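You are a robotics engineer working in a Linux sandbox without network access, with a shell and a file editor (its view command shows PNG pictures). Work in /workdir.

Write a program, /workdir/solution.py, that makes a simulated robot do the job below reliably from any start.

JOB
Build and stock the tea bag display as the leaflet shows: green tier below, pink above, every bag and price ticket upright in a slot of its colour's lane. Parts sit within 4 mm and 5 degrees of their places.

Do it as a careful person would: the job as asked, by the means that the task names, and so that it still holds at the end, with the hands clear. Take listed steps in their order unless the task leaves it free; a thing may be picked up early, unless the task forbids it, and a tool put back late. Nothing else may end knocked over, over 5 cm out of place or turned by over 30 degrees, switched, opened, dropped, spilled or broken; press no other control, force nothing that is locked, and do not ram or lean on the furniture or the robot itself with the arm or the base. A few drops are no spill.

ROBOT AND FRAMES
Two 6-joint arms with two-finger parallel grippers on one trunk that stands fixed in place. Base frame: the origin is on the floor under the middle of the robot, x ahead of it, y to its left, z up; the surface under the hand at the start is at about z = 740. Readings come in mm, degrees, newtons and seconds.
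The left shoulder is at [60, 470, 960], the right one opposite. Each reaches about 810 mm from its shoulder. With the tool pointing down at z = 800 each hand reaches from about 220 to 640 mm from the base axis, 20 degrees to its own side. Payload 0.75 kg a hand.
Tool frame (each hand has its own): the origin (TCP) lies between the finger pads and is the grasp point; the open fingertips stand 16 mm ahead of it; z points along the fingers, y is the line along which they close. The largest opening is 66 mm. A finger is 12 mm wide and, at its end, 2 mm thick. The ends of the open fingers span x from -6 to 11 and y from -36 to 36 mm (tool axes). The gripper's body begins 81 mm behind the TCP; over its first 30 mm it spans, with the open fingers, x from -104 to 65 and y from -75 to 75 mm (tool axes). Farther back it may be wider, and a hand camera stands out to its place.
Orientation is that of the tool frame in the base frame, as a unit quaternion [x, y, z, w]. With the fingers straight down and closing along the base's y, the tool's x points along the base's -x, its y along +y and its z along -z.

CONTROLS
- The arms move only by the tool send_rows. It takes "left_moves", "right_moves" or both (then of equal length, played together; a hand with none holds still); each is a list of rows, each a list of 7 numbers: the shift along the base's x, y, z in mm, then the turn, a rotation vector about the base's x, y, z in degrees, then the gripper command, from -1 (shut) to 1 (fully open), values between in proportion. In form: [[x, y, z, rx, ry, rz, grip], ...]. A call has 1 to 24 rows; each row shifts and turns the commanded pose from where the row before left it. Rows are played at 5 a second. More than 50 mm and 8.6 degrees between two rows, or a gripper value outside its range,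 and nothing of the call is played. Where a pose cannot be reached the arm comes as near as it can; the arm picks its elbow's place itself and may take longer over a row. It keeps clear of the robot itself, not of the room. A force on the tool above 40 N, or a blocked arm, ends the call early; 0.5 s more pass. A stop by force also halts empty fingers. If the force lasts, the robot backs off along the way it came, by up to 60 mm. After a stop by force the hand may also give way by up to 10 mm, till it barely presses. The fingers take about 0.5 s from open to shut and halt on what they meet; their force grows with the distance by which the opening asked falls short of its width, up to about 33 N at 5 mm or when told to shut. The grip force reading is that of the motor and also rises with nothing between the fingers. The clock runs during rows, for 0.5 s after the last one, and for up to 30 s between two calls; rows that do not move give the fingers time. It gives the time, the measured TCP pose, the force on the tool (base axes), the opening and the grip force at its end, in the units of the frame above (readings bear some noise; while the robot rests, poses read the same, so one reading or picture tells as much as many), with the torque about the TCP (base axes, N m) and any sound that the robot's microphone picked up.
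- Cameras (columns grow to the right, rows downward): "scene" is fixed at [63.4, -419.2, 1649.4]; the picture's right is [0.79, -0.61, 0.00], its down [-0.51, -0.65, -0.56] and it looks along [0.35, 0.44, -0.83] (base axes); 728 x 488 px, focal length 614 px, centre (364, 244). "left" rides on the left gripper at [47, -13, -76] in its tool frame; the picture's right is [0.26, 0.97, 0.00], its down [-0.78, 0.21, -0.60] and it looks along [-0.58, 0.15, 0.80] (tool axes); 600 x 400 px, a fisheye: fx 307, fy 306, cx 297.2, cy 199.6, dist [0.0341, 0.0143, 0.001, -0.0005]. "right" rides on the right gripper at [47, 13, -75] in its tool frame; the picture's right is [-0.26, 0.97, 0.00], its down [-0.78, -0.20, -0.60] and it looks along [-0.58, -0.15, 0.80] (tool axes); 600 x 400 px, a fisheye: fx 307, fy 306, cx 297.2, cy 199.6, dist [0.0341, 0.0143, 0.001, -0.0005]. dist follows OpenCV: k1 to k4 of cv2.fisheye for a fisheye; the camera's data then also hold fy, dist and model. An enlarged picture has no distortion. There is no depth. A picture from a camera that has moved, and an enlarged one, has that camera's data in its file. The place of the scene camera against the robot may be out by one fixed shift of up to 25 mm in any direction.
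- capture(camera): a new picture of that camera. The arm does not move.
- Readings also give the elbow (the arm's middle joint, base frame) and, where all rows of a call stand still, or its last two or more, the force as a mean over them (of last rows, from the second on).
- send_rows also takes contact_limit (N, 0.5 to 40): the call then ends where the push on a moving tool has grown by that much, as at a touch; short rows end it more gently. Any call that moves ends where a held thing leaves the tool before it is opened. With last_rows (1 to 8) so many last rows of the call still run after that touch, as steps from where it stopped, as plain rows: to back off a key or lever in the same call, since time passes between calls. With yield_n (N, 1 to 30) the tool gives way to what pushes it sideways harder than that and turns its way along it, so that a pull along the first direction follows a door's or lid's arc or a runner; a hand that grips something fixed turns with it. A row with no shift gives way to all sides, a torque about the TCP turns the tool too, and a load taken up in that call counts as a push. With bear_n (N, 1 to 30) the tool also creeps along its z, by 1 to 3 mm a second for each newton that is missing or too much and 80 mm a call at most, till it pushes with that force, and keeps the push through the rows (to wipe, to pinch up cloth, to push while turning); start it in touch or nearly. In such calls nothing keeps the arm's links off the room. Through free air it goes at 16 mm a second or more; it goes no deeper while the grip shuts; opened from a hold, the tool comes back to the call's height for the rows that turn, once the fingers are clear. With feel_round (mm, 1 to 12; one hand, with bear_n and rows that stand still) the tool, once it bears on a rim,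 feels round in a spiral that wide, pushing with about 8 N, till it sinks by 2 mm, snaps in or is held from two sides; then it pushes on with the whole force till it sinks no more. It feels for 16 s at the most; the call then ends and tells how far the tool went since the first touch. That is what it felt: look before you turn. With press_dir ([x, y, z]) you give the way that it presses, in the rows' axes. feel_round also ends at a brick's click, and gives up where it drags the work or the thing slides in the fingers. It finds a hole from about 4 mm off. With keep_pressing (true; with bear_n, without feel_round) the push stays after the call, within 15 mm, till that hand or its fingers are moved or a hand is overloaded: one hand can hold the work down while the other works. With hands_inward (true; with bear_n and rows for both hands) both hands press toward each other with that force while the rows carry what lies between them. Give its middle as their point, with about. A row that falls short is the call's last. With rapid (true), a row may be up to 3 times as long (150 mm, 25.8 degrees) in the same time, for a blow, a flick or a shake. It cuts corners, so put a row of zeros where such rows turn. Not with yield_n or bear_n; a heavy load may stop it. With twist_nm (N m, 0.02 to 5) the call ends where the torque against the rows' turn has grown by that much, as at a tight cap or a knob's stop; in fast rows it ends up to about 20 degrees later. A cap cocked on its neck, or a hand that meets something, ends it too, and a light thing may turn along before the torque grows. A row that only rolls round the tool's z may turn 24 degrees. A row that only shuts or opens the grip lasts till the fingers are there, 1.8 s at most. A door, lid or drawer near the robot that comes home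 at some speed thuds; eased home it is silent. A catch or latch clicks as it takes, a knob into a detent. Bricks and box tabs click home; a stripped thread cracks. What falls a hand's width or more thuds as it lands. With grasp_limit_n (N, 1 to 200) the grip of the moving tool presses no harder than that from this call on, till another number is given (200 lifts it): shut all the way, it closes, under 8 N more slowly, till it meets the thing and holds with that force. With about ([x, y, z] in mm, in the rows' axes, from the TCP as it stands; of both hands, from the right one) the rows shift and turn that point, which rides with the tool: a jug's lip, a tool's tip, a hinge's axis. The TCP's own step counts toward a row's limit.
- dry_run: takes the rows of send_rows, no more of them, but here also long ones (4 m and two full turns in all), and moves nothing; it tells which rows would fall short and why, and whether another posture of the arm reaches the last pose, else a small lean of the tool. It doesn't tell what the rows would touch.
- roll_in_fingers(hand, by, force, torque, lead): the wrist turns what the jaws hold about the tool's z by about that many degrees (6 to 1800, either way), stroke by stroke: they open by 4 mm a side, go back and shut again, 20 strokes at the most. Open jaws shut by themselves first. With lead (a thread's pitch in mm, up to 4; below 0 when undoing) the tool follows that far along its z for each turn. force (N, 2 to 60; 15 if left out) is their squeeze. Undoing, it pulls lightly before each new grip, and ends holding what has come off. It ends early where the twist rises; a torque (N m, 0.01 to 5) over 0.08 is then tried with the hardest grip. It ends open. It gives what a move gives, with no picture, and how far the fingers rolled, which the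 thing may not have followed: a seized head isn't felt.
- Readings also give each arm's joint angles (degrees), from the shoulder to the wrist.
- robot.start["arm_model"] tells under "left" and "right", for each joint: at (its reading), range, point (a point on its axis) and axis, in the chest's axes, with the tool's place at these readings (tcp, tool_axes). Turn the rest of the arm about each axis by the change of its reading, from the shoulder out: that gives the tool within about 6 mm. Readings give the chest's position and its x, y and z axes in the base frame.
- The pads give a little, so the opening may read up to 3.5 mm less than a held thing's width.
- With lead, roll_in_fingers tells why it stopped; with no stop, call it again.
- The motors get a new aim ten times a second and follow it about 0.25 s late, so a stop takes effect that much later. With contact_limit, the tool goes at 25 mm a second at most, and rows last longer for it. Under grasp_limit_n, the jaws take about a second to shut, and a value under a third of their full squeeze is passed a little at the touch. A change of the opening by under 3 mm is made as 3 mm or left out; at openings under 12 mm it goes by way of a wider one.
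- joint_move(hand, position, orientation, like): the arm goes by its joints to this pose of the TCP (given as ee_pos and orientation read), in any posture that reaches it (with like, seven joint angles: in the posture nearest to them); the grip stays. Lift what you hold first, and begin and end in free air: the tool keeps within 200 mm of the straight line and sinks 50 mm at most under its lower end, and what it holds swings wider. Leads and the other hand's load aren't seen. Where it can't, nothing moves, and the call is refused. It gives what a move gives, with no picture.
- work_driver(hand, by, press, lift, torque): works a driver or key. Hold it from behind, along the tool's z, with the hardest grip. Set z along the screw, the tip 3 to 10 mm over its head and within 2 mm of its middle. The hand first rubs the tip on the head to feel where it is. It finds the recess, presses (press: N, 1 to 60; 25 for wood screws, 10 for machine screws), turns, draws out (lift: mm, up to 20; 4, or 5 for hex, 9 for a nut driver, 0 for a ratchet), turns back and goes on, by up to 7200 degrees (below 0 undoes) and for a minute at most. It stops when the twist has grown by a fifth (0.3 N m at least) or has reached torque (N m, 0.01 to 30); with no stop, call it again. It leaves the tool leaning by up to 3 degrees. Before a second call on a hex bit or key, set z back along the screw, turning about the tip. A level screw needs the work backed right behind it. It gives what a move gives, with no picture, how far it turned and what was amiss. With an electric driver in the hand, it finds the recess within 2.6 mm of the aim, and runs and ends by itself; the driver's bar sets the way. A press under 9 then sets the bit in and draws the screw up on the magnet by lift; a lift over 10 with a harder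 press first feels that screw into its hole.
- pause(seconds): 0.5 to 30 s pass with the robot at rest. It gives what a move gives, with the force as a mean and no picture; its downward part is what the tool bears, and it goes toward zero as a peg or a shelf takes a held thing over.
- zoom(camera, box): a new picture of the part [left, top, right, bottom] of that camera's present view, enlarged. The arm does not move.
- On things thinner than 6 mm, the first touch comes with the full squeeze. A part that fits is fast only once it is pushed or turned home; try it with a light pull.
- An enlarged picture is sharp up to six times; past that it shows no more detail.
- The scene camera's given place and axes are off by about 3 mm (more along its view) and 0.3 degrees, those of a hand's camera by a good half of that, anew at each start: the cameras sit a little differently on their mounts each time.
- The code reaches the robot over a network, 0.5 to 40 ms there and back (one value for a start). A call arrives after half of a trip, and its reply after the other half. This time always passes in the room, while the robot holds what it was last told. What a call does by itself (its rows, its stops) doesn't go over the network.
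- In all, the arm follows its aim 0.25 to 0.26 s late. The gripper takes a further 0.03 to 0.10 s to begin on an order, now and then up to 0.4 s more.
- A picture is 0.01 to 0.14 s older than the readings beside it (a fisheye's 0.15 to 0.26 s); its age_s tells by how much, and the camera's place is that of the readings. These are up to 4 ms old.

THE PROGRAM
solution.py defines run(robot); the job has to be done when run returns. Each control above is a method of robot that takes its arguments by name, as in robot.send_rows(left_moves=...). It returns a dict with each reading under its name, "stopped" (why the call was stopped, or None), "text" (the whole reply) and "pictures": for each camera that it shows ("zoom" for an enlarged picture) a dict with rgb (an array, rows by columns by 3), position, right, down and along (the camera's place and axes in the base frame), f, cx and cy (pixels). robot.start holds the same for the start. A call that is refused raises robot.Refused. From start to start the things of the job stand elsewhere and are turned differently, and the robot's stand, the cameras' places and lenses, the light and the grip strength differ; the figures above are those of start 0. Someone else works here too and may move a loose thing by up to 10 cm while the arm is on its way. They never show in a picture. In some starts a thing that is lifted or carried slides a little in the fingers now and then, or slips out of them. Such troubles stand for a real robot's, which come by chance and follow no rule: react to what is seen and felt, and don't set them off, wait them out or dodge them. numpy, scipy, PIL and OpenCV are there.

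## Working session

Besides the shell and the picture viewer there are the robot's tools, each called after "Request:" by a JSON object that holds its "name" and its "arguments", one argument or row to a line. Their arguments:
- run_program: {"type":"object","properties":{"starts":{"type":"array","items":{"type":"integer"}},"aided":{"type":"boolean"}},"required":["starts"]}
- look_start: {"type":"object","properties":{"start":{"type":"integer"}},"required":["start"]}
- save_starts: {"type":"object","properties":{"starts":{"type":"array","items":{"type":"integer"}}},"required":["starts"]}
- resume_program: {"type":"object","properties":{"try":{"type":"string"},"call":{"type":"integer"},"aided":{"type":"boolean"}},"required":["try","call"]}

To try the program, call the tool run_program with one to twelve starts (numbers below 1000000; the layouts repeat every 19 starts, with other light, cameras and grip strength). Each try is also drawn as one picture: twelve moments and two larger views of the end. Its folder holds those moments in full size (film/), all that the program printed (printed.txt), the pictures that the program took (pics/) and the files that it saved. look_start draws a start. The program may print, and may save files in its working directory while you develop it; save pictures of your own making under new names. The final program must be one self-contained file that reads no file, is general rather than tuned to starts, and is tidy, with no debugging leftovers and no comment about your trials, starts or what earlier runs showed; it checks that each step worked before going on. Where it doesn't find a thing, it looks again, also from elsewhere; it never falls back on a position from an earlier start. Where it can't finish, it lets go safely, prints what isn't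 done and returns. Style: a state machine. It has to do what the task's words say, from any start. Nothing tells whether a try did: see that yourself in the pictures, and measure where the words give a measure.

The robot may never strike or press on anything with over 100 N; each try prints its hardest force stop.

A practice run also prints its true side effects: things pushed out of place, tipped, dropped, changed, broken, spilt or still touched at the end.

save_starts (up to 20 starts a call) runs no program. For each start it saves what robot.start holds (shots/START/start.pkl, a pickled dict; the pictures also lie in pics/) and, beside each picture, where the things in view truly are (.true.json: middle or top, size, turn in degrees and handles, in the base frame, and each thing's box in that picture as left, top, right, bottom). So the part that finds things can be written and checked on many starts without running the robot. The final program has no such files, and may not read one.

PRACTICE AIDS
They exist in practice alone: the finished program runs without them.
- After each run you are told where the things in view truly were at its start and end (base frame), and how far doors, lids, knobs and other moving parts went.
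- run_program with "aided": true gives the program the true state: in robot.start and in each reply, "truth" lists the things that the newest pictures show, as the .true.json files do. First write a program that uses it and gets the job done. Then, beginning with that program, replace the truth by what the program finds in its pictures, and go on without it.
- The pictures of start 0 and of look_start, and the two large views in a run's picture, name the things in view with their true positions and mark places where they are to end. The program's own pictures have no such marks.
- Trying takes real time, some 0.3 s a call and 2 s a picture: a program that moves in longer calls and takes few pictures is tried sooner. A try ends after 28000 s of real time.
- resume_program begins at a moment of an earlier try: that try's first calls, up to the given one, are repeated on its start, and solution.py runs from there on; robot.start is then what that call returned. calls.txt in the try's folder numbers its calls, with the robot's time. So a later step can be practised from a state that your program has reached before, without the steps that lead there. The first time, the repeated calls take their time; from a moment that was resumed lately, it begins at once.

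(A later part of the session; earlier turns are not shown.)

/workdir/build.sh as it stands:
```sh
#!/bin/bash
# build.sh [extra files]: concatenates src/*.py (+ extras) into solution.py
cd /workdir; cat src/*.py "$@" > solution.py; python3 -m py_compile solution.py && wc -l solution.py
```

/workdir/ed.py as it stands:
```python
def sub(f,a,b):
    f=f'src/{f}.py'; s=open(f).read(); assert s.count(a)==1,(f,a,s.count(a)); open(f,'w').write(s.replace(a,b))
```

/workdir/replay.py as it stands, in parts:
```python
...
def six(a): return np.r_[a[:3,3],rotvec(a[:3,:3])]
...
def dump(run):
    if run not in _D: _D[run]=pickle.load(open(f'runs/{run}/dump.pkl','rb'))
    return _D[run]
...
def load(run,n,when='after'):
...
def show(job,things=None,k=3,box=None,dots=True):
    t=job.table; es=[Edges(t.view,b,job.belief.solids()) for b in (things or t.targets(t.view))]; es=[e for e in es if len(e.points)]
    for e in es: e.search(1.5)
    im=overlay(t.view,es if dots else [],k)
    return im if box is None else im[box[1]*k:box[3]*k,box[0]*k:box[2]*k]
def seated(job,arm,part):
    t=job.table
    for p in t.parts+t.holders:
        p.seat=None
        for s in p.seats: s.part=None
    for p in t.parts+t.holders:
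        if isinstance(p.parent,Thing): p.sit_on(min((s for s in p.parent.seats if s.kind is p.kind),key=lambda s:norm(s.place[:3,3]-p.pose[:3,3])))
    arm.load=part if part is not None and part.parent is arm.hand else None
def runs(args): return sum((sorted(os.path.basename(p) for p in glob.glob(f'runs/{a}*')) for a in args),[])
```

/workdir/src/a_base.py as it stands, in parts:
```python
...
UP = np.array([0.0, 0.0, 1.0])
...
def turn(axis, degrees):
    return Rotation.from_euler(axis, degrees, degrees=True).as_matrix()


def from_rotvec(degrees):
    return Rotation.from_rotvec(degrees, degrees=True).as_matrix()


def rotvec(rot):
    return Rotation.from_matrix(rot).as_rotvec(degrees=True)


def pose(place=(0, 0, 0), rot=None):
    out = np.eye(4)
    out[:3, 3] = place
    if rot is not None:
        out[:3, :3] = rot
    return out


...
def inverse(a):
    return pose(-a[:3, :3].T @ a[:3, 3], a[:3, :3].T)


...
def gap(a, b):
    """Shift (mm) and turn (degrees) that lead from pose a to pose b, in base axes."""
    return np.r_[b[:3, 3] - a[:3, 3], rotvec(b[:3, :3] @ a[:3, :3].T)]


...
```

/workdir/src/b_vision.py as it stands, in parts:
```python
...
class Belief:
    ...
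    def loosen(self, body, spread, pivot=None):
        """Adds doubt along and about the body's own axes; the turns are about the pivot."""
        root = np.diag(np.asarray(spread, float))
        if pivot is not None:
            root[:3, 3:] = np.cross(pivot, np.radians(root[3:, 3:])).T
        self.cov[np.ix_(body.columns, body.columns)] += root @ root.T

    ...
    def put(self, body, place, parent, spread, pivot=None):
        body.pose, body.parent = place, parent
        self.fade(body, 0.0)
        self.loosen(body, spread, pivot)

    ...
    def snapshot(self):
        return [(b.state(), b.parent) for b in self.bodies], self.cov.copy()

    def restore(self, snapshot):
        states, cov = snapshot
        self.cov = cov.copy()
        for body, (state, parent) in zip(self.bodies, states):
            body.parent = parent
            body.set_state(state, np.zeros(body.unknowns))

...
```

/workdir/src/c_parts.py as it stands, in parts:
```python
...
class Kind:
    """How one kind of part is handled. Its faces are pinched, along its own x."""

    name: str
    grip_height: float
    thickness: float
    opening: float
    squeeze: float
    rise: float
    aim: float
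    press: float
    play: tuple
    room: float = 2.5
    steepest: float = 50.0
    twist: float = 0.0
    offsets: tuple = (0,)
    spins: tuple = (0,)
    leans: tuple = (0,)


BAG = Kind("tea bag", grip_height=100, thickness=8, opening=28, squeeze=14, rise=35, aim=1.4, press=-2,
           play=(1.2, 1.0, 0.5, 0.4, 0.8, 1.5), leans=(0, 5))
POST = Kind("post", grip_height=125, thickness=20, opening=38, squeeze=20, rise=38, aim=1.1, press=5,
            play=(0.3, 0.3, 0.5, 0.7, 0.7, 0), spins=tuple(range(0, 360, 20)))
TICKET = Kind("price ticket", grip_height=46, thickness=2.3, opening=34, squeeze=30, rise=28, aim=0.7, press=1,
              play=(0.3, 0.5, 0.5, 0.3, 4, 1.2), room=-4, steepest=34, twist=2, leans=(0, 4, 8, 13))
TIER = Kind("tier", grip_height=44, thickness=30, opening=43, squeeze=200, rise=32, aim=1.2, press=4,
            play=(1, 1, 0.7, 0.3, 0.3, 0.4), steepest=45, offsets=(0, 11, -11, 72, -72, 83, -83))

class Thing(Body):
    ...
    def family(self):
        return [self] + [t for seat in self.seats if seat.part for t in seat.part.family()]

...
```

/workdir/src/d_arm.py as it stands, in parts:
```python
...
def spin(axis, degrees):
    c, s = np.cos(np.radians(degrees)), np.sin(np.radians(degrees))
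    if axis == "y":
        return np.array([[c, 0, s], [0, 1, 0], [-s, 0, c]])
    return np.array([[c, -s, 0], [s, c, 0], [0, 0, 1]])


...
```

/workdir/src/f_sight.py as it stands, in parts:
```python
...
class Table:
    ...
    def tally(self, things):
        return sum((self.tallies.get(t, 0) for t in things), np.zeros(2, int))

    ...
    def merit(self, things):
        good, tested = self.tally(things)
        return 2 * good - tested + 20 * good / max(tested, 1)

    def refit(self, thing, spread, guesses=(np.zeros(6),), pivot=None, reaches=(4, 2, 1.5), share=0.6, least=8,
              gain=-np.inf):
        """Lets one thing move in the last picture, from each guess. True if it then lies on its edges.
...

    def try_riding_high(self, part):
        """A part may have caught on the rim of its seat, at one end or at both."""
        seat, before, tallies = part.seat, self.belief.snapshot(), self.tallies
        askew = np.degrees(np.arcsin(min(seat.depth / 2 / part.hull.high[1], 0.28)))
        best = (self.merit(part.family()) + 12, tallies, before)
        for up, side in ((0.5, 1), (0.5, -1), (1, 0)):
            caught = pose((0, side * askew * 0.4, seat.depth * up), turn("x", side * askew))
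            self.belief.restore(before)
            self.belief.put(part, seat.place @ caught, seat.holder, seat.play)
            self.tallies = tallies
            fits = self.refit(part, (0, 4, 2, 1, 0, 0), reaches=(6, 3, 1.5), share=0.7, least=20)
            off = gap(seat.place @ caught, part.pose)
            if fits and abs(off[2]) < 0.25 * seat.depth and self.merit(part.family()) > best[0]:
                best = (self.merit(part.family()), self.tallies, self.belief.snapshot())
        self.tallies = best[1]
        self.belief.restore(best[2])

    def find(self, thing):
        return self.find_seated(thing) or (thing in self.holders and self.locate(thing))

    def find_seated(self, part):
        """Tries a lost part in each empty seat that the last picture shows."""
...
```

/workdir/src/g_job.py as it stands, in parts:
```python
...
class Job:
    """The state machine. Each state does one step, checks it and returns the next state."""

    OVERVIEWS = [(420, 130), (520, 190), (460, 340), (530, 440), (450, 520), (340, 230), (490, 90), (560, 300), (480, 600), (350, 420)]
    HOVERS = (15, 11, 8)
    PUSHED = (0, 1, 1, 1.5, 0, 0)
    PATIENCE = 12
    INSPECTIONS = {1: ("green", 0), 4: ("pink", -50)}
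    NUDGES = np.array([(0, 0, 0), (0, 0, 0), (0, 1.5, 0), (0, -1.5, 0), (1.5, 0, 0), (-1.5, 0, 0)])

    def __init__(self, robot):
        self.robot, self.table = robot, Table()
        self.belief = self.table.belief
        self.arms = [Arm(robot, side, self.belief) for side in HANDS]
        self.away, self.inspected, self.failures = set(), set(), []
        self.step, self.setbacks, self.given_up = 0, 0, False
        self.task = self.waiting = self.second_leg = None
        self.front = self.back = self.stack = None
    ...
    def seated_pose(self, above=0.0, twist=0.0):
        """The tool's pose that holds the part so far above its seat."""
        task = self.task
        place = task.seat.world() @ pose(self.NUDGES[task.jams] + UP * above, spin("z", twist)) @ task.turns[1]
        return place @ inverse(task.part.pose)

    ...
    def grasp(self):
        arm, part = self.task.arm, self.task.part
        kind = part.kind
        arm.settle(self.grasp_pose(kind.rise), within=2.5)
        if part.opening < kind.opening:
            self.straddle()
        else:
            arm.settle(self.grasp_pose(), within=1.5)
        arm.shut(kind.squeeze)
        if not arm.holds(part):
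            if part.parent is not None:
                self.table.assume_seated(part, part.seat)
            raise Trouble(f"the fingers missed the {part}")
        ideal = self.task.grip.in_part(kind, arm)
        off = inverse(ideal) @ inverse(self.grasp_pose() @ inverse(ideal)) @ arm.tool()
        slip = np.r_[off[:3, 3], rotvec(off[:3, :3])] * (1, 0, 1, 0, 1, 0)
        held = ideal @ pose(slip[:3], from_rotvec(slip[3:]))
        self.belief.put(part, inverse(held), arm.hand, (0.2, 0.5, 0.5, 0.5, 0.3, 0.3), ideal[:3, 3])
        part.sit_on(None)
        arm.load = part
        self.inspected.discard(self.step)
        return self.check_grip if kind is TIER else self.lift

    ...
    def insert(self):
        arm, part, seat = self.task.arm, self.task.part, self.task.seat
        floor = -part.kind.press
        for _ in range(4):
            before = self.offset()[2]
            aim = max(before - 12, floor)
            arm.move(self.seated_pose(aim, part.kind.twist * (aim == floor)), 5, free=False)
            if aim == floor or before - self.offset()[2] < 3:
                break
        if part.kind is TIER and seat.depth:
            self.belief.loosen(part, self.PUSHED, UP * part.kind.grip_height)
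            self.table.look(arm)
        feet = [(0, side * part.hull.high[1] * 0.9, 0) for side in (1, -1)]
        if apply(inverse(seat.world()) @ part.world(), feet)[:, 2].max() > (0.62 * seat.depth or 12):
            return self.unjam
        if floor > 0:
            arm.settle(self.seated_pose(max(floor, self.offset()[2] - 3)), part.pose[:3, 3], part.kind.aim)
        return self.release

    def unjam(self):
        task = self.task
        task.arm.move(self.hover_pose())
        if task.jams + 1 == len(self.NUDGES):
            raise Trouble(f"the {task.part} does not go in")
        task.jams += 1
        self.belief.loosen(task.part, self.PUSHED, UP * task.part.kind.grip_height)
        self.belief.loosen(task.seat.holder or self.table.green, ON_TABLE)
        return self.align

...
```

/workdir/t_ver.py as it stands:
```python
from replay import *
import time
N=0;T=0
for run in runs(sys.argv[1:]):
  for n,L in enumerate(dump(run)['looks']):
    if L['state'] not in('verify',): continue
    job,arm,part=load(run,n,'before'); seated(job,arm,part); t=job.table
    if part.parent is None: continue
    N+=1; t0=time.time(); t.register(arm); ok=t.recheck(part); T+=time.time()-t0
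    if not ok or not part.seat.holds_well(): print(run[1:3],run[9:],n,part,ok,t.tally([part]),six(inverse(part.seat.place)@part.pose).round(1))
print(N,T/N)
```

View /workdir/m.png

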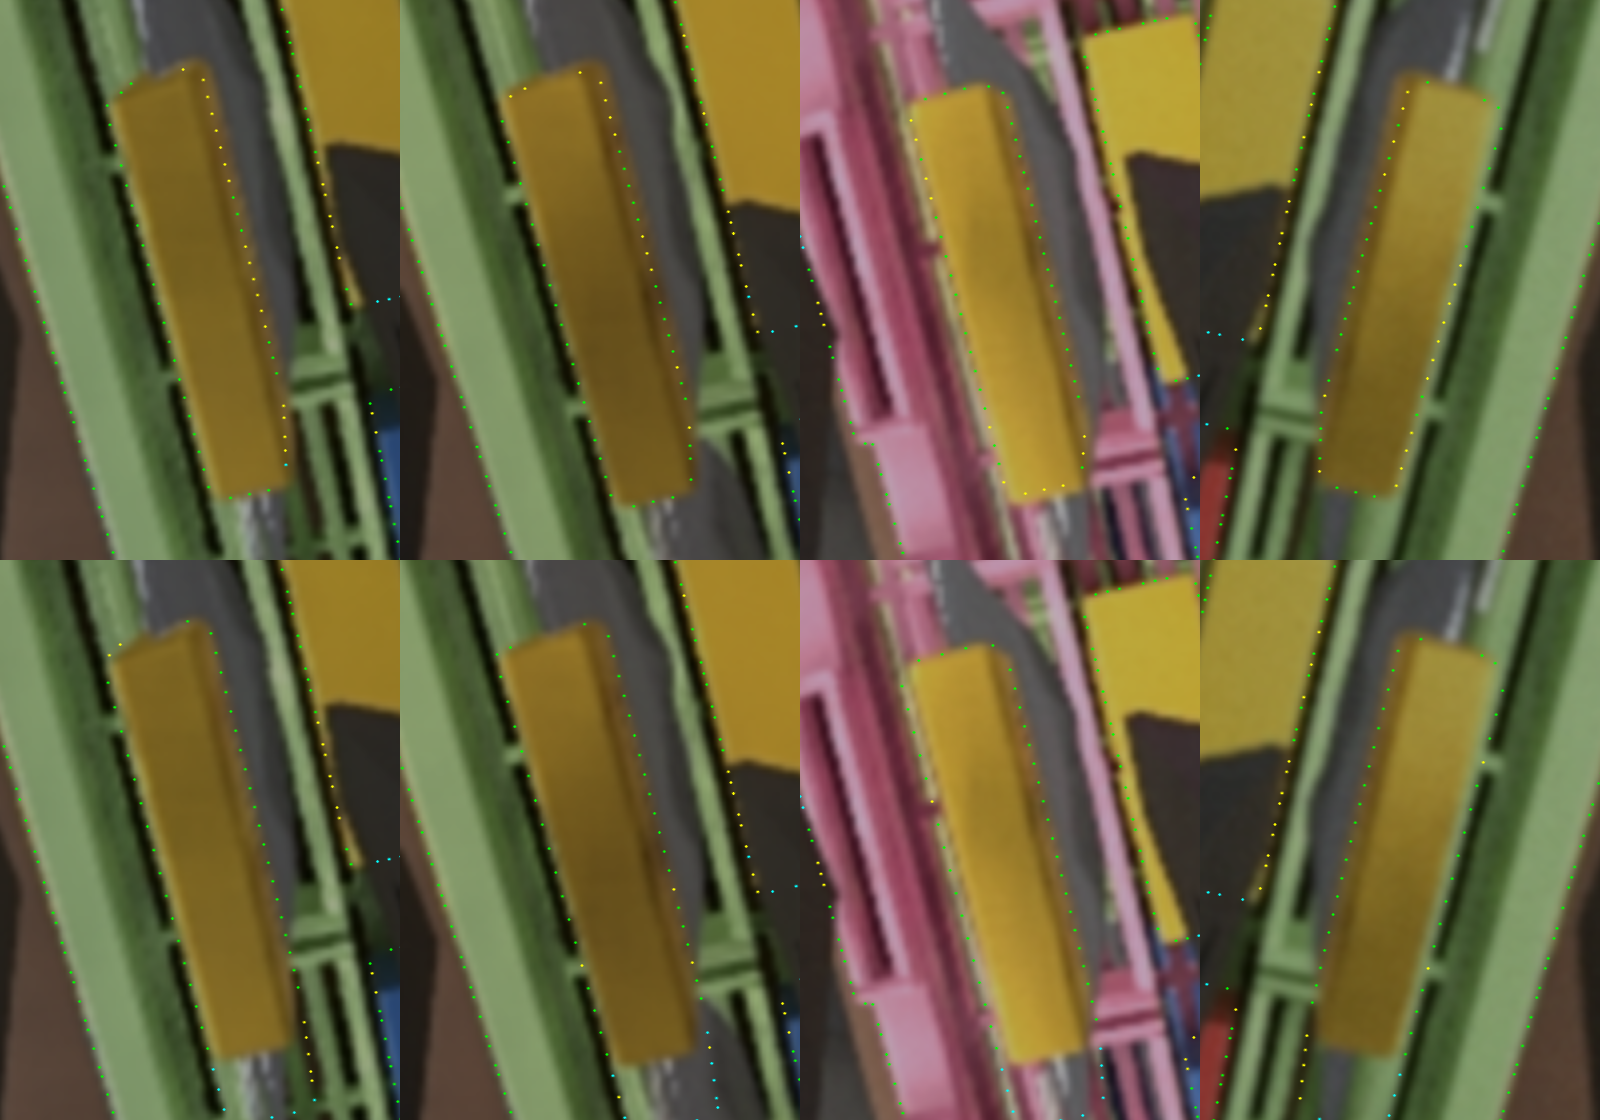

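```bash
cd /workdir && cat > e1.py <<'E'
from ed import sub
sub('f_sight','''        for up, side in ((0.5, 1), (0.5, -1), (1, 0)):
            caught = pose((0, side * askew * 0.4, seat.depth * up), turn("x", side * askew))
''','''        for side in (1, -1, 0) if part.kind is TIER else (1, -1):
            caught = pose((0, side * askew * 0.4, seat.depth / (1 + abs(side))), turn("x", side * askew))
''')
sub('f_sight','''"""A part may have caught on the rim of its seat, at one end or at both."""''','''"""A part may have caught on the rim of its seat at one end; a tier also at both."""''')
E
python3 e1.py; (./py t_ver.py 023 020 > o1.txt &  ./py t_ver.py 022 021 > o2.txt; wait); cat o1.txt o2.txt | cut -c1-120; cat resume.py
```

```text
23 100 104 yellow price ticket True [24 32] [-0.  -0.  -0.   0.   4.1  0.9]
23 107 47 blue tea bag True [42 50] [ 0.6  8.9  9.9 15.4  0.3  1.6]
23 107 51 blue tea bag True [41 44] [-0.   9.4  9.8 15.5 -0.1  0.7]
23 107 55 blue tea bag True [42 44] [-0.1 11.1 10.1 15.4 -0.3  0.9]
23 107 59 blue tea bag True [45 50] [ 1.5 12.  10.2 15.2  0.3  0.3]
23 107 64 blue tea bag False [ 4 34] [-0.4  0.2  0.  -0.  -0.5 -0. ]
506 0.43000294662746985
22 87 64 pink tier False [ 41 295] [0. 0. 0. 0. 0. 0.]
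489 0.43872772842828484
"""resume.py RUN CALL [state] [EXTRA]: builds a dev solution that starts from the snapshot at/after that call"""
import sys,pickle,base64,os
D=pickle.load(open(f'runs/{sys.argv[1]}/dump.pkl','rb')); c=int(sys.argv[2])
n,name,data=next(s for s in D['snaps'] if s[0]>=c)
st={k:v for k,v in D['start'].items() if k!='truth'}; st['pictures']={h:dict(st['pictures'][h],rgb=st['pictures'][h]['rgb'][::8,::8].copy()) for h in('left','right')}
name=sys.argv[3] if len(sys.argv)>3 else name
open('/tmp/res.py','w').write(f"\nRESUME={base64.b64encode(pickle.dumps((n,name,data,st))).decode()!r}\nEXTRA={sys.argv[4] if len(sys.argv)>4 else '{}'}\n")
os.system('./build.sh dbg.py /tmp/res.py '+os.environ.get('MORE','')); print('call',n,name)
```

```bash
cd /workdir && python3 resume.py 023_start107 230
```

```text
2040 solution.py
call 230 verify
```

Request:
{"name": "resume_program", "arguments": {
  "try": "023_start107",
  "call": 230
}}

```text
start 107: the program ran to its end; ended at 1294 s after 433 calls; force stops 0; side effects: none; picture: runs/024_start107/film.png
truly, at the start (base frame, mm): green rack tier middle [535.0, -50.0, 761.0], turned -90.0 degrees; pink rack tier middle [370.0, -50.0, 761.0], turned -90.0 degrees; yellow-tagged tea bag middle [310.0, 178.0, 799.0], turned -82.0 degrees; red-tagged tea bag middle [355.0, 185.0, 799.0], turned -82.0 degrees; blue-tagged tea bag middle [401.0, 192.0, 799.0], turned -82.0 degrees; blue-tagged tea bag middle [446.0, 198.0, 799.0], turned -82.0 degrees; yellow-tagged tea bag middle [492.0, 205.0, 799.0], turned -82.0 degrees; red-tagged tea bag middle [537.0, 212.0, 799.0], turned -82.0 degrees; red-tagged tea bag middle [312.0, -277.0, 799.0], turned -93.0 degrees; blue-tagged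 tea bag middle [358.0, -280.0, 799.0], turned -93.0 degrees; yellow-tagged tea bag middle [404.0, -282.0, 799.0], turned -93.0 degrees; red-tagged tea bag middle [450.0, -285.0, 799.0], turned -93.0 degrees; yellow-tagged tea bag middle [496.0, -288.0, 799.0], turned -93.0 degrees; blue-tagged tea bag middle [542.0, -291.0, 799.0], turned -93.0 degrees; rack post middle [372.0, -445.0, 815.0], turned -50.0 degrees; rack post middle [409.0, -414.0, 815.0], turned -50.0 degrees
truly, at the end (base frame, mm): green rack tier middle [367.0, -39.0, 761.0], turned -89.0 degrees; pink rack tier middle [368.0, -39.0, 900.0], turned -89.0 degrees; yellow-tagged tea bag middle [342.0, -40.0, 816.0], turned -90.0 degrees; red-tagged tea bag middle [393.0, 43.0, 954.0], turned -89.0 degrees; blue-tagged tea bag middle [343.0, -120.0, 816.0], turned -90.0 degrees; blue-tagged tea bag middle [393.0, -121.0, 816.0], turned -90.0 degrees; yellow-tagged tea bag middle [393.0, -39.0, 815.0], turned -90.0 degrees; red-tagged tea bag middle [341.0, 43.0, 954.0], turned -89.0 degrees; red-tagged tea bag middle [341.0, 43.0, 816.0], turned -89.0 degrees; blue-tagged tea bag middle [394.0, -121.0, 954.0], turned -89.0 degrees; yellow-tagged tea bag middle [393.0, -38.0, 954.0], turned -89.0 degrees; red-tagged tea bag middle [391.0, 44.0, 816.0], turned -90.0 degrees; yellow-tagged tea bag middle [343.0, -40.0, 954.0], turned -89.0 degrees; blue-tagged tea bag middle [343.0, -123.0, 954.0], turned -89.0 degrees; rack post middle [419.0, -183.0, 829.0], turned 110.0 degrees; rack post middle [319.0, -185.0, 829.0], turned -9.0 degrees
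Setback: the blue tea bag does not go in
The display is built and stocked.
```

```bash
cd /workdir && sed -n 1,120p runs/024_start107/log.txt | grep -v "^   move.* r by\|^  align\|^  insert\|^  carry" | cut -c1-200 | sed 's/  */ /g' | head -70;  python3 brief.py 024_start107 | cut -c1-600 | head -5
```

```text
 verify c230
 look 0 c231 0.3s hand [ 0.5 -0.1 -0.1 -0.1 -0.1 -0.1] all [433 479] part [27 50] seat [ 0.1 -2.8 0. 0. -0.1 -0.1] BAD blue tea bag[27 50]
 judge blue tea bag [ 0.5 9. 9.9 15.4 0.3 1.7] [42 51] err 9.6 15.5 REDO
TASK right blue tea bag from [ 338.5 -118.3 772.4] to [ 337.9 -127.3 762.5] Grip(tilt=8, camera_above=True, offset=0) cost 4.5 t=428.5
 move c234 l by [-71.8 632. 221.6] off [-0.4 -1.1 -0.4 0.1 -0.1 0.1] f [4.1 0.8 2.7] o 28.3 
 look 1 c237 0.2s hand [ 0.5 0.5 0.7 0.1 -0.2 0.2] all [495 508] part [44 49] seat [ 1.4 -17.8 6. 15.4 0.3 1.9] 
 grasp c237
 opening 7.3 22.9
 lift c239
 look 2 c241 0.3s hand [-0.1 0.3 -0.4 0.1 -0.2 0.1] all [392 422] part [22 31] inhand [0.1 1.4 2.4 0.2 0. 0.1] sd [0.5 0.9 0.5] 
 look 3 c244 0.2s hand [-0.1 -0.3 0. 0.2 -0.1 -0. ] all [372 386] part [16 25] inhand [0.1 1.4 2.3 0.2 0.1 0.1] sd [0.5 0.9 0.4] 
 unjam c247
 look 4 c249 0.2s hand [ 0. -0.2 0.1 0.1 -0.1 0. ] all [369 386] part [16 20] inhand [0.1 1.4 2.3 0.5 0.1 0.2] sd [0.5 2.5 0.8] 
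 unjam c252
 look 5 c254 0.2s hand [-0. -0.1 0.1 0.1 -0.1 0.1] all [371 382] part [18 22] inhand [0.1 1.2 2.3 1.2 0.2 0.2] sd [0.5 3. 0.8] 
 unjam c258
 look 6 c260 0.2s hand [-0.1 -0. 0.2 0.2 -0.1 -0. ] all [376 391] part [18 24] inhand [0.1 0.9 2.1 2.5 0.2 0.2] sd [0.5 3.2 0.9] 
 look 7 c262 0.3s hand [ 0. -0.2 0.2 0. 0. 0.1] all [313 322] part [12 16] inhand [0.2 0.9 2.1 2.9 0.2 0.3] sd [0.5 3. 0.8] 
 unjam c264
 look 8 c266 0.2s hand [ 0. 0. -0.3 0.1 -0. 0.1] all [361 374] part [16 20] inhand [0.2 0.7 2.3 3.8 0.2 0.3] sd [0.5 3.1 0.9] 
 unjam c269
 look 9 c271 0.2s hand [-0.1 -0.1 0.1 0.1 0. 0.1] all [374 386] part [22 25] inhand [0.2 0.5 2.7 4.5 0.3 0.3] sd [0.4 3.1 0.7] 
 unjam c274
!Trouble('the blue tea bag does not go in')
 recover c275
 turn_back c277
 look 10 c280 0.2s hand [-0.2 -0.2 0.5 0.1 -0.1 0.1] all [373 382] part [17 22] inhand [0.2 0.4 2.8 4.9 0.3 0.3] sd [0.4 2.7 0.6] 
 unjam c284
 look 11 c286 0.2s hand [-0.3 -0.1 0.2 0.1 0.1 0. ] all [361 374] part [13 19] inhand [0.2 0.1 3. 5.7 0.3 0.3] sd [0.4 3.1 0.8] 
 unjam c290
 look 12 c292 0.2s hand [ 0.2 0.1 0.1 0.1 -0.2 0. ] all [358 360] part [20 20] inhand [ 0.2 -0.4 2.8 6.6 0.3 0.3] sd [0.4 3.1 0.7] 
 unjam c295
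 look 13 c297 0.2s hand [-0. 0. -0.1 0.2 0. 0.1] all [353 363] part [18 21] inhand [ 0.2 -0.6 2.9 7.5 0.4 0.3] sd [0.4 3.1 0.7] 
 unjam c300
 look 14 c302 0.2s hand [ 0. -0. 0.3 0.2 -0.1 0.1] all [364 370] part [17 18] inhand [ 0.2 -0.8 2.9 8.3 0.4 0.3] sd [0.4 3. 0.7] 
 release c307
 verify c309
 look 15 c310 0.2s hand [-0.2 -0.1 0.1 0.1 -0.1 0.2] all [432 471] part [32 44] seat [ 0.3 -0.2 0. -0. -0.8 0.2] 
TASK left yellow tea bag from [306.1 174.5 746.1] to [337.6 -43.6 762.5] Grip(tilt=15, camera_above=True, offset=0) cost 4.5 t=567.9
 move c314 l by [ 37.9 -323.9 -243.4] off [-0.3 0.1 -1.8 0.1 -0.1 -0. ] f [1.1 0.8 1.8] o 28.3 
 V0 [27 50] seat [0.1 -2.8 0. 0. -0.1 -0.1] J:blue [ 0.5 9. 9.9 15.4 0.3 1.7] [42 51] err 9.6 15.5 REDO
r blue t8: V1 [44 49] seat [1.4 -17.8 6. 15.4 0.3 1.9] GR. 7.3 AL. IN [1.1 -0.3 3.3] [3.7 -0. 11.7] *unjam c247 AL. IN [-0.5 0.3 3.6] [3.6 -0.2 11.4] *unjam c252 AL.. IN [1.4 2.2 5.5] [1.4 2. 11.7] *unjam c258 AL. IN [1.2 0.8 4.1] [2.8 0.9 11.7] *unjam c264 AL. IN [0.8 2.3 4.7] [2.6 1.4 11.2] *unjam c269 AL. IN [0.6 0.9 6.] [2.5 1. 11.7] *unjam c274
    !Trouble('the blue tea bag does not go in') *recover c275 *turn_back c277 AL.. IN [1.3 0.5 4.7] [2.8 0.6 11.4] *unjam c284 AL.. IN [1. 0.6 7.8] [1.1 0.4 11.5] *unjam c290 AL. IN [1. 1.4 5.1] [2.5 1.3 11.7] *unjam c295 AL. IN [0.6 1.6 5.6] [4. 0.6 10.9] *unjam c300 AL.. IN [2.4 0.9 6.9] [1.5 0.2 1.7] [0.7 -0.3 1.7] V15 [32 44] seat [0.3 -0.2 0. -0. -0.8 0.2]
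l yellow t15: V16 [47 50] seat [-1. -0.1 0.1 0. -0.3 -0.1] GR. 7.3 AL. IN [0.1 -0.5 0.3] [0.2 -0.4 1.6] V19 [47 51] seat [0.1 -0.6 0. -0. -0.3 -0.2]
r post t34: V20 [27 27] seat [-0.3 -0.1 -0. 0. -0.1 0. ] GR. 18.5 AL.... IN [-0.1 -0.4 0.6] [-0.3 -0. 0.9] [1.2 2.6 5.4] V23 [29 31] seat [-1. -0.9 -0. 0.4 -0.4 -0. ]
```

```bash
cd /workdir && cat > t2.py <<'E'
from replay import *
top=(0,0,100)
def est(run,n,sp,reaches=(4,2,1.5)):
    job,arm,part=load(run,n); seated(job,arm,part); t=job.table; p0=part.pose.copy()
    t.tallies={part:np.zeros(2,int)}
    t.refit(part,sp,[np.zeros(6)],UP*100,share=.2,reaches=reaches)
    return six(inverse(p0@pose(top))@part.pose@pose(top)),t.tally([part])
sp=(0.2,2,3,8,.3,.3)
for run,ns in (('023_start107',(42,43,44,45,46,49,50,54,58,62)),('024_start107',range(2,15))):
    for n in ns:
        d,tl=est(run,n,sp); print(n,d[1:4].round(1),tl,end='; ')
    print()
R=collections.defaultdict(list)
for run in runs(['023']):
  if '107' in run: continue
  for n,L in enumerate(dump(run)['looks']):
    if L['state']=='align' and 'bag' in L['names'][L['part']]:
        d,tl=est(run,n,sp); R[L['side'],L['names'][L['part']].split()[0]].append(d[1:4]*(1,1,1))
for k,v in R.items(): v=np.array(v); print(k,len(v),v.mean(0),v.std(0),abs(v[:,2]).max())
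E
./py t2.py
```

```text
42 [ 0.1  2.3 -0.6] [23 26]; 43 [ 0.3 -1.5  1.9] [24 24]; 44 [-0.2 -0.3  4.8] [22 24]; 45 [-0.3  0.1  6.1] [24 24]; 46 [-0.2 -0.1  3.7] [18 25]; 49 [-0.3  1.6  7.2] [25 32]; 50 [-0.2  1.6  5.8] [19 26]; 54 [-1.1  0.2  4.7] [16 29]; 58 [-0.7  1.1  6.1] [18 33]; 62 [-0.2 -0.1  2.3] [13 29]; 
2 [-1.5  0.3  7.6] [27 28]; 3 [-1.6  0.4  7.1] [21 22]; 4 [-2.  -0.5  8.5] [23 24]; 5 [-1.9 -0.1  7.5] [22 22]; 6 [-1.7  0.2  6.3] [21 22]; 7 [-1.6  0.3  5.1] [14 16]; 8 [-1.4  0.3  5.1] [18 20]; 9 [-1.2  0.1  4.4] [21 22]; 10 [-1.1  0.4  3.4] [17 20]; 11 [-1.1 -0.   3.9] [18 20]; 12 [-0.6  0.1  2.3] [19 19]; 13 [-0.4  0.3  1.8] [19 21]; 14 [-0.5  0.1  2. ] [18 20]; 
('left', 'blue') 24 [-0.02  0.64 -0.19] [0.23 0.3  0.79] 2.829836201139707
('left', 'red') 22 [ 0.04  0.56 -0.26] [0.15 0.57 1.17] 3.091018185492754
('right', 'yellow') 23 [0.02 0.41 0.58] [0.18 0.62 0.74] 2.1297445482668937
('right', 'red') 24 [-0.1   0.43  0.51] [0.25 0.29 1.04] 2.536549278145491
('left', 'yellow') 22 [-0.05  0.56 -0.32] [0.15 0.38 1.07] 2.4202993407306903
('right', 'blue') 23 [ 0.13  0.69 -0.95] [0.23 0.62 1.56] 4.429310453049189
```

```bash
cd /workdir && cat > t1.py <<'E'
from replay import *
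ims=[]
for n in (1,2,3,8,14,18):
    job,arm,part=load('024_start107',n); seated(job,arm,part)
    ims.append(show(job,k=3,box=(230,20,370,280),dots=False))
    ims.append(show(job,[part],k=3,box=(230,20,370,280)))
im=np.vstack([np.hstack(ims[0::2]),np.hstack(ims[1::2])])
cv2.imwrite('m.png',cv2.resize(im,None,fx=.75,fy=.75,interpolation=cv2.INTER_AREA)[...,::-1])
E
./py t1.py
```

```text
(no output)
```

View /workdir/m.png

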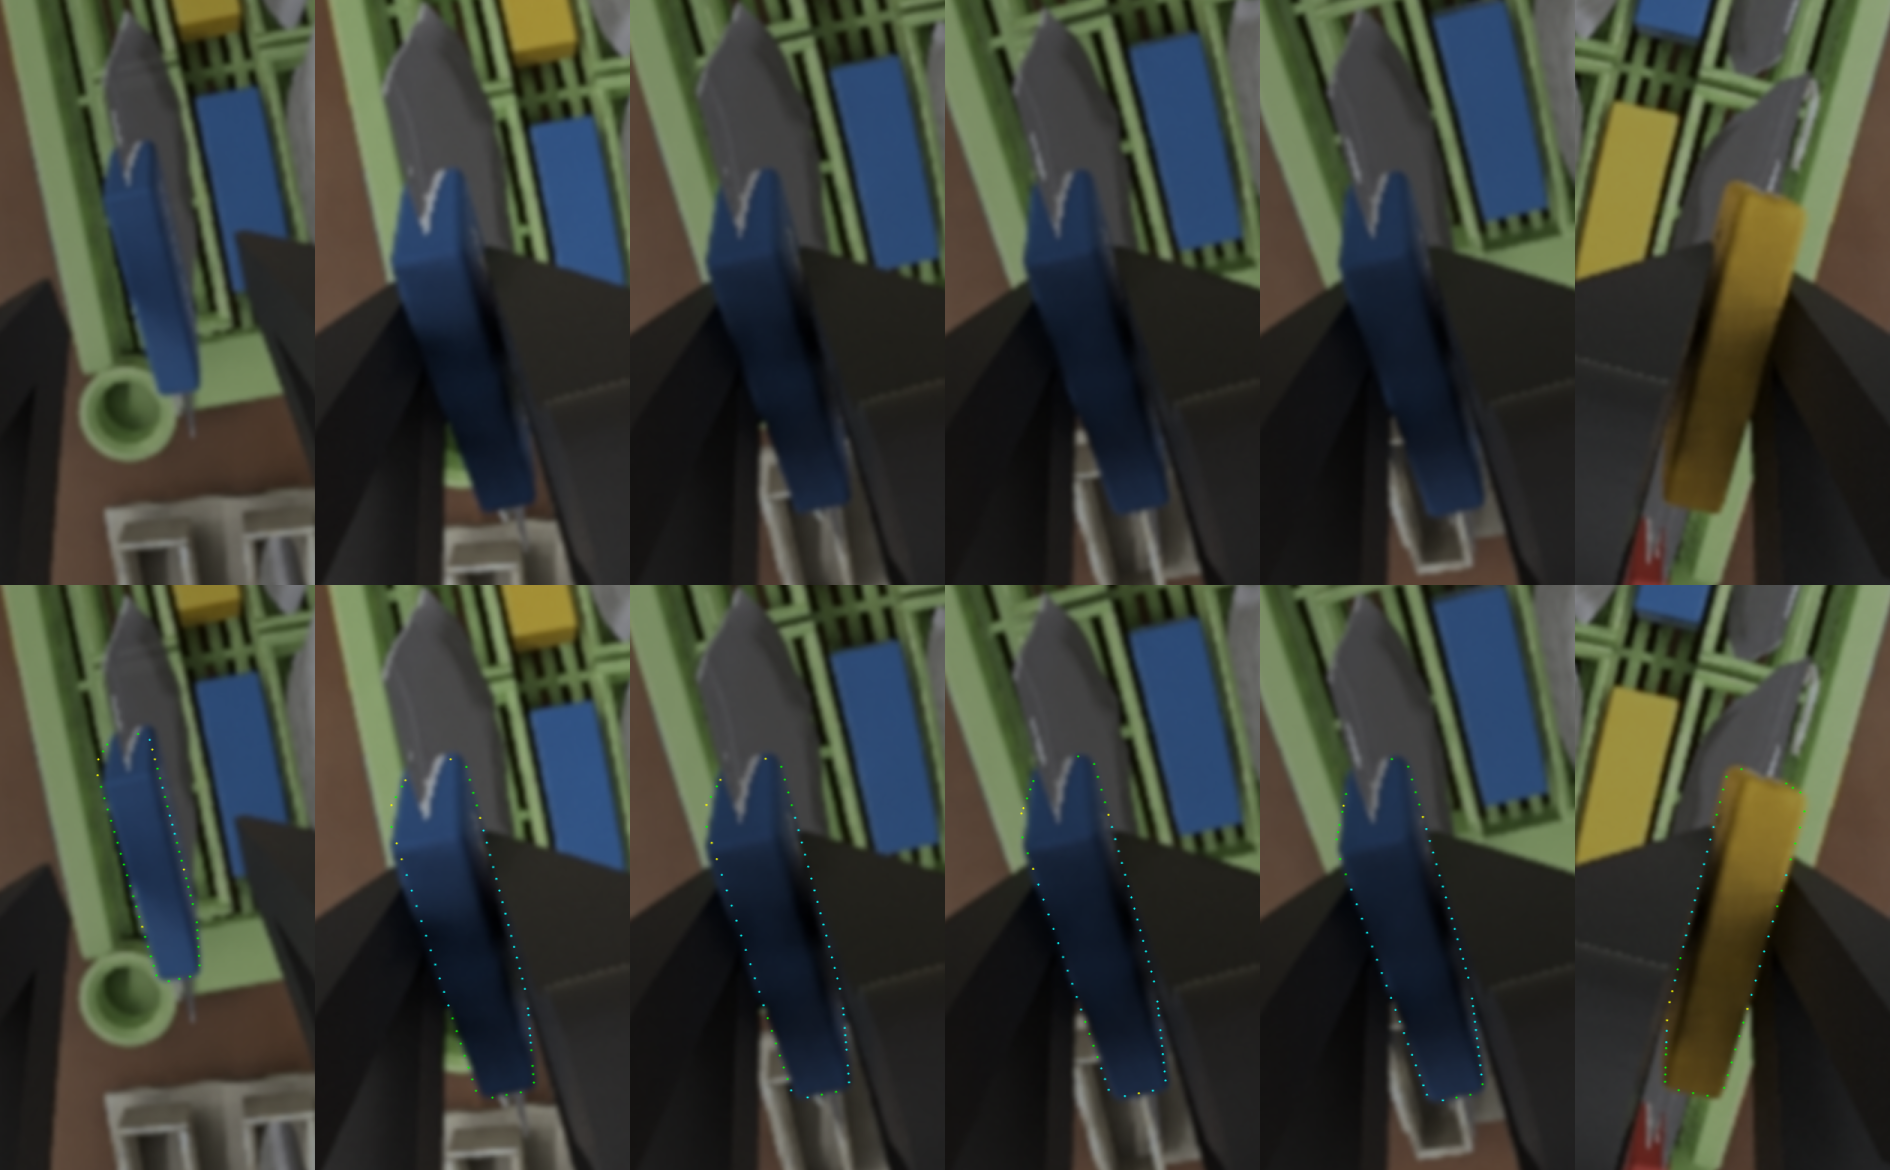

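```bash
cd /workdir && cat > e1.py <<'E'
from ed import sub
sub('c_parts','''    """How one kind of part is handled. Its faces are pinched, along its own x."""
''','''    """How one kind of part is handled. Its faces are pinched, along its own x.

    `swivel` is how far it may turn in the fingers when it catches, `nudges` are the shifts (x, y) tried then,
    and `caught` are the ways (y, z, lean) in which it can come to rest on the rim of its seat.
    """
''')
sub('c_parts','''    leans: tuple = (0,)

''','''    leans: tuple = (0,)
    swivel: float = 1.5
    nudges: tuple = ((0, 0), (0, 0), (0, 1.5), (0, -1.5), (1.5, 0), (-1.5, 0))
    caught: tuple = ()

''')
sub('c_parts','''leans=(0, 5))''','''leans=(0, 5), swivel=6,
           nudges=((0, 0), (0, 0), (0, 4), (0, -4), (0, 8), (0, -8)), caught=((16, 12, 20), (-16, 12, -20)))''')
sub('c_parts','''leans=(0, 4, 8, 13))''','''leans=(0, 4, 8, 13),
              caught=((4, 6, 13), (-4, 6, -13)))''')
sub('c_parts','''offsets=(0, 11, -11, 72, -72, 83, -83))''','''offsets=(0, 11, -11, 72, -72, 83, -83),
            caught=((0, 9, 3.5), (0, 9, -3.5), (0, 18, 0)))''')
s=open('src/f_sight.py').read(); a=s.index('    def try_riding_high'); b=s.index('    def find(self')
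open('src/f_sight.py','w').write(s[:a]+'''    def try_riding_high(self, part):
        """A part may have caught on the rim of its seat."""
        seat, before, tallies = part.seat, self.belief.snapshot(), self.tallies
        best = (self.merit(part.family()) + 12, tallies, before)
        for y, z, lean in part.kind.caught:
            self.belief.restore(before)
            self.belief.put(part, seat.place @ pose((0, y, z), turn("x", lean)), seat.holder, seat.play)
            self.tallies = tallies
            fits = self.refit(part, (0, 4, 2, 0.6 + abs(lean) / 8, 0, 0), pivot=UP * part.kind.grip_height,
                              reaches=(6, 3, 1.5), share=0.7, least=20)
            height = gap(seat.place, part.pose)[2]
            if fits and abs(height - z) < 0.25 * seat.depth and self.merit(part.family()) > best[0]:
                best = (self.merit(part.family()), self.tallies, self.belief.snapshot())
        self.tallies = best[1]
        self.belief.restore(best[2])

    def doubt_grip(self, part):
        """Allows for a held part having shifted and turned in the fingers."""
        self.belief.loosen(part, (0, 1.2, 1, part.kind.swivel, 0, 0), UP * part.kind.grip_height)

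'''+s[b:])
sub('g_job','''    PUSHED = (0, 1, 1, 1.5, 0, 0)
''','')
sub('g_job','''    NUDGES = np.array([(0, 0, 0), (0, 0, 0), (0, 1.5, 0), (0, -1.5, 0), (1.5, 0, 0), (-1.5, 0, 0)])
''','')
sub('g_job','''pose(self.NUDGES[task.jams] + UP * above, spin("z", twist))''','''pose((*task.part.kind.nudges[task.jams], above), spin("z", twist))''')
sub('g_job','''            self.belief.loosen(part, self.PUSHED, UP * part.kind.grip_height)
''','''            self.table.doubt_grip(part)
''')
sub('g_job','''len(self.NUDGES)''','''len(task.part.kind.nudges)''')
sub('g_job','''        self.belief.loosen(task.part, self.PUSHED, UP * task.part.kind.grip_height)
''','''        self.table.doubt_grip(task.part)
''')
sub('g_job','''        held = ideal @ pose(slip[:3], from_rotvec(slip[3:]))
        self.belief.put(part, inverse(held), arm.hand, (0.2, 0.5, 0.5, 0.5, 0.3, 0.3), ideal[:3, 3])
''','''        held = ideal @ pose(slip[:3], from_rotvec(slip[3:]))
        askew = abs(rotvec(part.pose[:3, :3])[0]) > 8
        self.belief.put(part, inverse(held), arm.hand, (0.2, 0.5, 0.5, 0.5, 0.3, 0.3), ideal[:3, 3])
        if askew:
            self.table.doubt_grip(part)
''')
E
python3 e1.py; (./py t_ver.py 023  > o1.txt &  ./py t_ver.py 022 > o2.txt; wait); cat o1.txt o2.txt | cut -c1-120;  python3 resume.py 023_start107 230
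```

```text
23 100 104 yellow price ticket True [24 32] [-0.  -0.  -0.   0.   4.1  0.9]
23 107 47 blue tea bag True [45 52] [ 0.5 15.5 11.  20.   0.3  1.3]
23 107 51 blue tea bag True [44 46] [ 0.1 18.5 12.7 21.2 -0.2  0.3]
23 107 55 blue tea bag True [42 44] [-0.1 19.2 13.  21.3 -0.3  0.6]
23 107 59 blue tea bag True [47 50] [ 1.4 19.8 13.  21.   0.3  0.4]
23 107 64 blue tea bag True [29 40] [-0.3 20.2 12.8 22.4 -0.3 -0.1]
251 0.40377367730159686
22 87 64 pink tier False [ 41 295] [0. 0. 0. 0. 0. 0.]
238 0.4180232877490901
2054 solution.py
call 230 verify
```

Request:
{"name": "resume_program", "arguments": {
  "try": "023_start107",
  "call": 230
}}

```text
start 107: the program ran to its end; ended at 1209 s after 383 calls; force stops 0; side effects: none; picture: runs/025_start107/film.png
truly, at the start (base frame, mm): green rack tier middle [535.0, -50.0, 761.0], turned -90.0 degrees; pink rack tier middle [370.0, -50.0, 761.0], turned -90.0 degrees; yellow-tagged tea bag middle [310.0, 178.0, 799.0], turned -82.0 degrees; red-tagged tea bag middle [355.0, 185.0, 799.0], turned -82.0 degrees; blue-tagged tea bag middle [401.0, 192.0, 799.0], turned -82.0 degrees; blue-tagged tea bag middle [446.0, 198.0, 799.0], turned -82.0 degrees; yellow-tagged tea bag middle [492.0, 205.0, 799.0], turned -82.0 degrees; red-tagged tea bag middle [537.0, 212.0, 799.0], turned -82.0 degrees; red-tagged tea bag middle [312.0, -277.0, 799.0], turned -93.0 degrees; blue-tagged tea bag middle [358.0, -280.0, 799.0], turned -93.0 degrees; yellow-tagged tea bag middle [404.0, -282.0, 799.0], turned -93.0 degrees; red-tagged tea bag middle [450.0, -285.0, 799.0], turned -93.0 degrees; yellow-tagged tea bag middle [496.0, -288.0, 799.0], turned -93.0 degrees; blue-tagged tea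 bag middle [542.0, -291.0, 799.0], turned -93.0 degrees; rack post middle [372.0, -445.0, 815.0], turned -50.0 degrees; rack post middle [409.0, -414.0, 815.0], turned -50.0 degrees
truly, at the end (base frame, mm): green rack tier middle [367.0, -40.0, 761.0], turned -89.0 degrees; pink rack tier middle [367.0, -39.0, 900.0], turned -89.0 degrees; yellow-tagged tea bag middle [342.0, -40.0, 816.0], turned -89.0 degrees; red-tagged tea bag middle [391.0, 44.0, 954.0], turned -90.0 degrees; blue-tagged tea bag middle [341.0, -120.0, 816.0], turned -89.0 degrees; blue-tagged tea bag middle [392.0, -121.0, 816.0], turned -90.0 degrees; yellow-tagged tea bag middle [392.0, -39.0, 815.0], turned -90.0 degrees; red-tagged tea bag middle [341.0, 43.0, 954.0], turned -89.0 degrees; red-tagged tea bag middle [340.0, 43.0, 816.0], turned -89.0 degrees; blue-tagged tea bag middle [392.0, -121.0, 954.0], turned -89.0 degrees; yellow-tagged tea bag middle [392.0, -38.0, 954.0], turned -89.0 degrees; red-tagged tea bag middle [391.0, 44.0, 816.0], turned -90.0 degrees; yellow-tagged tea bag middle [342.0, -38.0, 954.0], turned -89.0 degrees; blue-tagged tea bag middle [343.0, -121.0, 954.0], turned -90.0 degrees; rack post middle [418.0, -184.0, 829.0], turned 110.0 degrees; rack post middle [318.0, -185.0, 829.0], turned -9.0 degrees
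The display is built and stocked.
```

```bash
cd /workdir && python3 brief.py 025_start107 | cut -c1-400 | head -3; grep -m4 "inhand" runs/025_start107/log.txt | cut -c1-200; python3 resume.py 023_start107 205
```

```text
 V0 [27 50] seat [0.1 -2.8 0. 0. -0.1 -0.1] J:blue [ 0.4 15.3 10.9 19.9 0.3 1.4] [46 53] err 8.3 19.9 REDO
r blue t8: V1 [43 52] seat [1.3 -18.7 5. 19.4 0.4 1.4] GR. 7.3 AL. IN [1.2 0.5 6.] [3.7 0.6 11.5] *unjam c247 AL. IN [-1.1 0.4 -1.5] [-0.3 0.6 -1.3] V5 [33 37] seat [-1.3 0.8 -0. -0.1 -0.3 0.6]
l yellow t15: V6 [49 51] seat [-1.1 -0.1 0.1 0. -0.4 -0.1] GR.. 7.3 AL.. IN [-2. -0.5 0.2] [0.2 -0.1 -0.1] V9 [40 50] seat [0.4 0.2 0. -0. -0.1 -0.2]
   look 2 c241 0.2s hand [ 0.1  0.5 -0.2  0.2 -0.1 -0. ] all [383 422] part [27 33] inhand [ 0.   1.6  3.5  1.4 -0.  -0. ] sd [0.5 4.6 2.2] BAD yellow tea bag[ 7 13]
   look 3 c244 0.2s hand [ 0.  -0.4  0.4  0.1  0.  -0. ] all [368 377] part [16 17] inhand [ 0.   1.2  3.6  3.  -0.1 -0.1] sd [0.5 3.9 0.7] 
   look 4 c249 0.2s hand [-0.1 -0.2  0.   0.2 -0.1  0. ] all [363 373] part [18 18] inhand [ 0.   0.6  3.6  5.3 -0.  -0.1] sd [0.5 3.9 0.8] 
   look 7 c265 0.1s hand [-0.1 -0.2 -0.5 -0.1 -0.1 -0.2] all [226 257] part [29 33] inhand [-0.   1.1 -0.  -0.2  0.  -0. ] sd [0.5 0.9 0.4] BAD blue price ticket[12 26]
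2054 solution.py
call 205 align
```

Request:
{"name": "resume_program", "arguments": {
  "try": "023_start107",
  "call": 205
}}

```text
start 107: the program ran to its end; ended at 1133 s after 375 calls; force stops 0; side effects: none; picture: runs/026_start107/film.png
truly, at the start (base frame, mm): green rack tier middle [535.0, -50.0, 761.0], turned -90.0 degrees; pink rack tier middle [370.0, -50.0, 761.0], turned -90.0 degrees; yellow-tagged tea bag middle [310.0, 178.0, 799.0], turned -82.0 degrees; red-tagged tea bag middle [355.0, 185.0, 799.0], turned -82.0 degrees; blue-tagged tea bag middle [401.0, 192.0, 799.0], turned -82.0 degrees; blue-tagged tea bag middle [446.0, 198.0, 799.0], turned -82.0 degrees; yellow-tagged tea bag middle [492.0, 205.0, 799.0], turned -82.0 degrees; red-tagged tea bag middle [537.0, 212.0, 799.0], turned -82.0 degrees; red-tagged tea bag middle [312.0, -277.0, 799.0], turned -93.0 degrees; blue-tagged tea bag middle [358.0, -280.0, 799.0], turned -93.0 degrees; yellow-tagged tea bag middle [404.0, -282.0, 799.0], turned -93.0 degrees; red-tagged tea bag middle [450.0, -285.0, 799.0], turned -93.0 degrees; yellow-tagged tea bag middle [496.0, -288.0, 799.0], turned -93.0 degrees; blue-tagged tea bag middle [542.0, -291.0, 799.0], turned -93.0 degrees; rack post middle [372.0, -445.0, 815.0], turned -50.0 degrees; rack post middle [409.0, -414.0, 815.0], turned -50.0 degrees
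truly, at the end (base frame, mm): green rack tier middle [368.0, -44.0, 761.0], turned -89.0 degrees; pink rack tier middle [368.0, -45.0, 900.0], turned -89.0 degrees; yellow-tagged tea bag middle [343.0, -45.0, 816.0], turned -89.0 degrees; red-tagged tea bag middle [343.0, 38.0, 954.0], turned -89.0 degrees; blue-tagged tea bag middle [345.0, -125.0, 816.0], turned -89.0 degrees; blue-tagged tea bag middle [394.0, -125.0, 816.0], turned -90.0 degrees; yellow-tagged tea bag middle [394.0, -44.0, 815.0], turned -90.0 degrees; red-tagged tea bag middle [393.0, 38.0, 954.0], turned -89.0 degrees; red-tagged tea bag middle [341.0, 38.0, 816.0], turned -89.0 degrees; blue-tagged tea bag middle [395.0, -127.0, 955.0], turned -89.0 degrees; yellow-tagged tea bag middle [342.0, -44.0, 954.0], turned -89.0 degrees; red-tagged tea bag middle [392.0, 40.0, 816.0], turned -90.0 degrees; yellow-tagged tea bag middle [393.0, -43.0, 955.0], turned -89.0 degrees; blue-tagged tea bag middle [343.0, -127.0, 955.0], turned -90.0 degrees; rack post middle [320.0, -190.0, 830.0], turned -9.0 degrees; rack post middle [316.0, 100.0, 829.0], turned -150.0 degrees
The display is built and stocked.
```

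```bash
cd /workdir && python3 brief.py 026_start107 | cut -c1-400 | head -3; awk 'length>125 {print FILENAME":"FNR": "length}' src/*.py; python3 -m pyflakes --version 2>&1 | head -1; ./build.sh dbg.py
```

```text
 AL..... IN [-0.4 -2.9 9.5] *unjam c212 AL..... IN [0.3 -0.4 0.7] [-0.2 -0.7 1.8] [0.9 -0.4 3.2] [0.7 -0.3 1.9] V3 [39 49] seat [1.2 -0.6 -0. -0. 0.1 -0. ]
l yellow t15: V4 [41 50] seat [-1.2 -0. 0.1 0. -0.4 -0.1] GR. 7.3 AL. IN [1. 0.5 0.3] [-0. -0.4 0.1] V7 [40 51] seat [-0.2 -0.4 0. -0.1 -0.2 -0.3]
r post t34: V8 [29 29] seat [-0.1 -0. -0. -0. -0. -0. ] GR.. 17.8 AL..... IN [-0.7 -0.2 -1.5] [-0.5 -0.5 3.9] [-0.1 1.4 6.5] V11 [31 31] seat [0.3 0.9 -0. -0.4 0.1 -0. ]
src/g_job.py:61: 135
src/g_job.py:237: 129
src/g_job.py:423: 127
python3.13: No module named pyflakes
2051 solution.py
```

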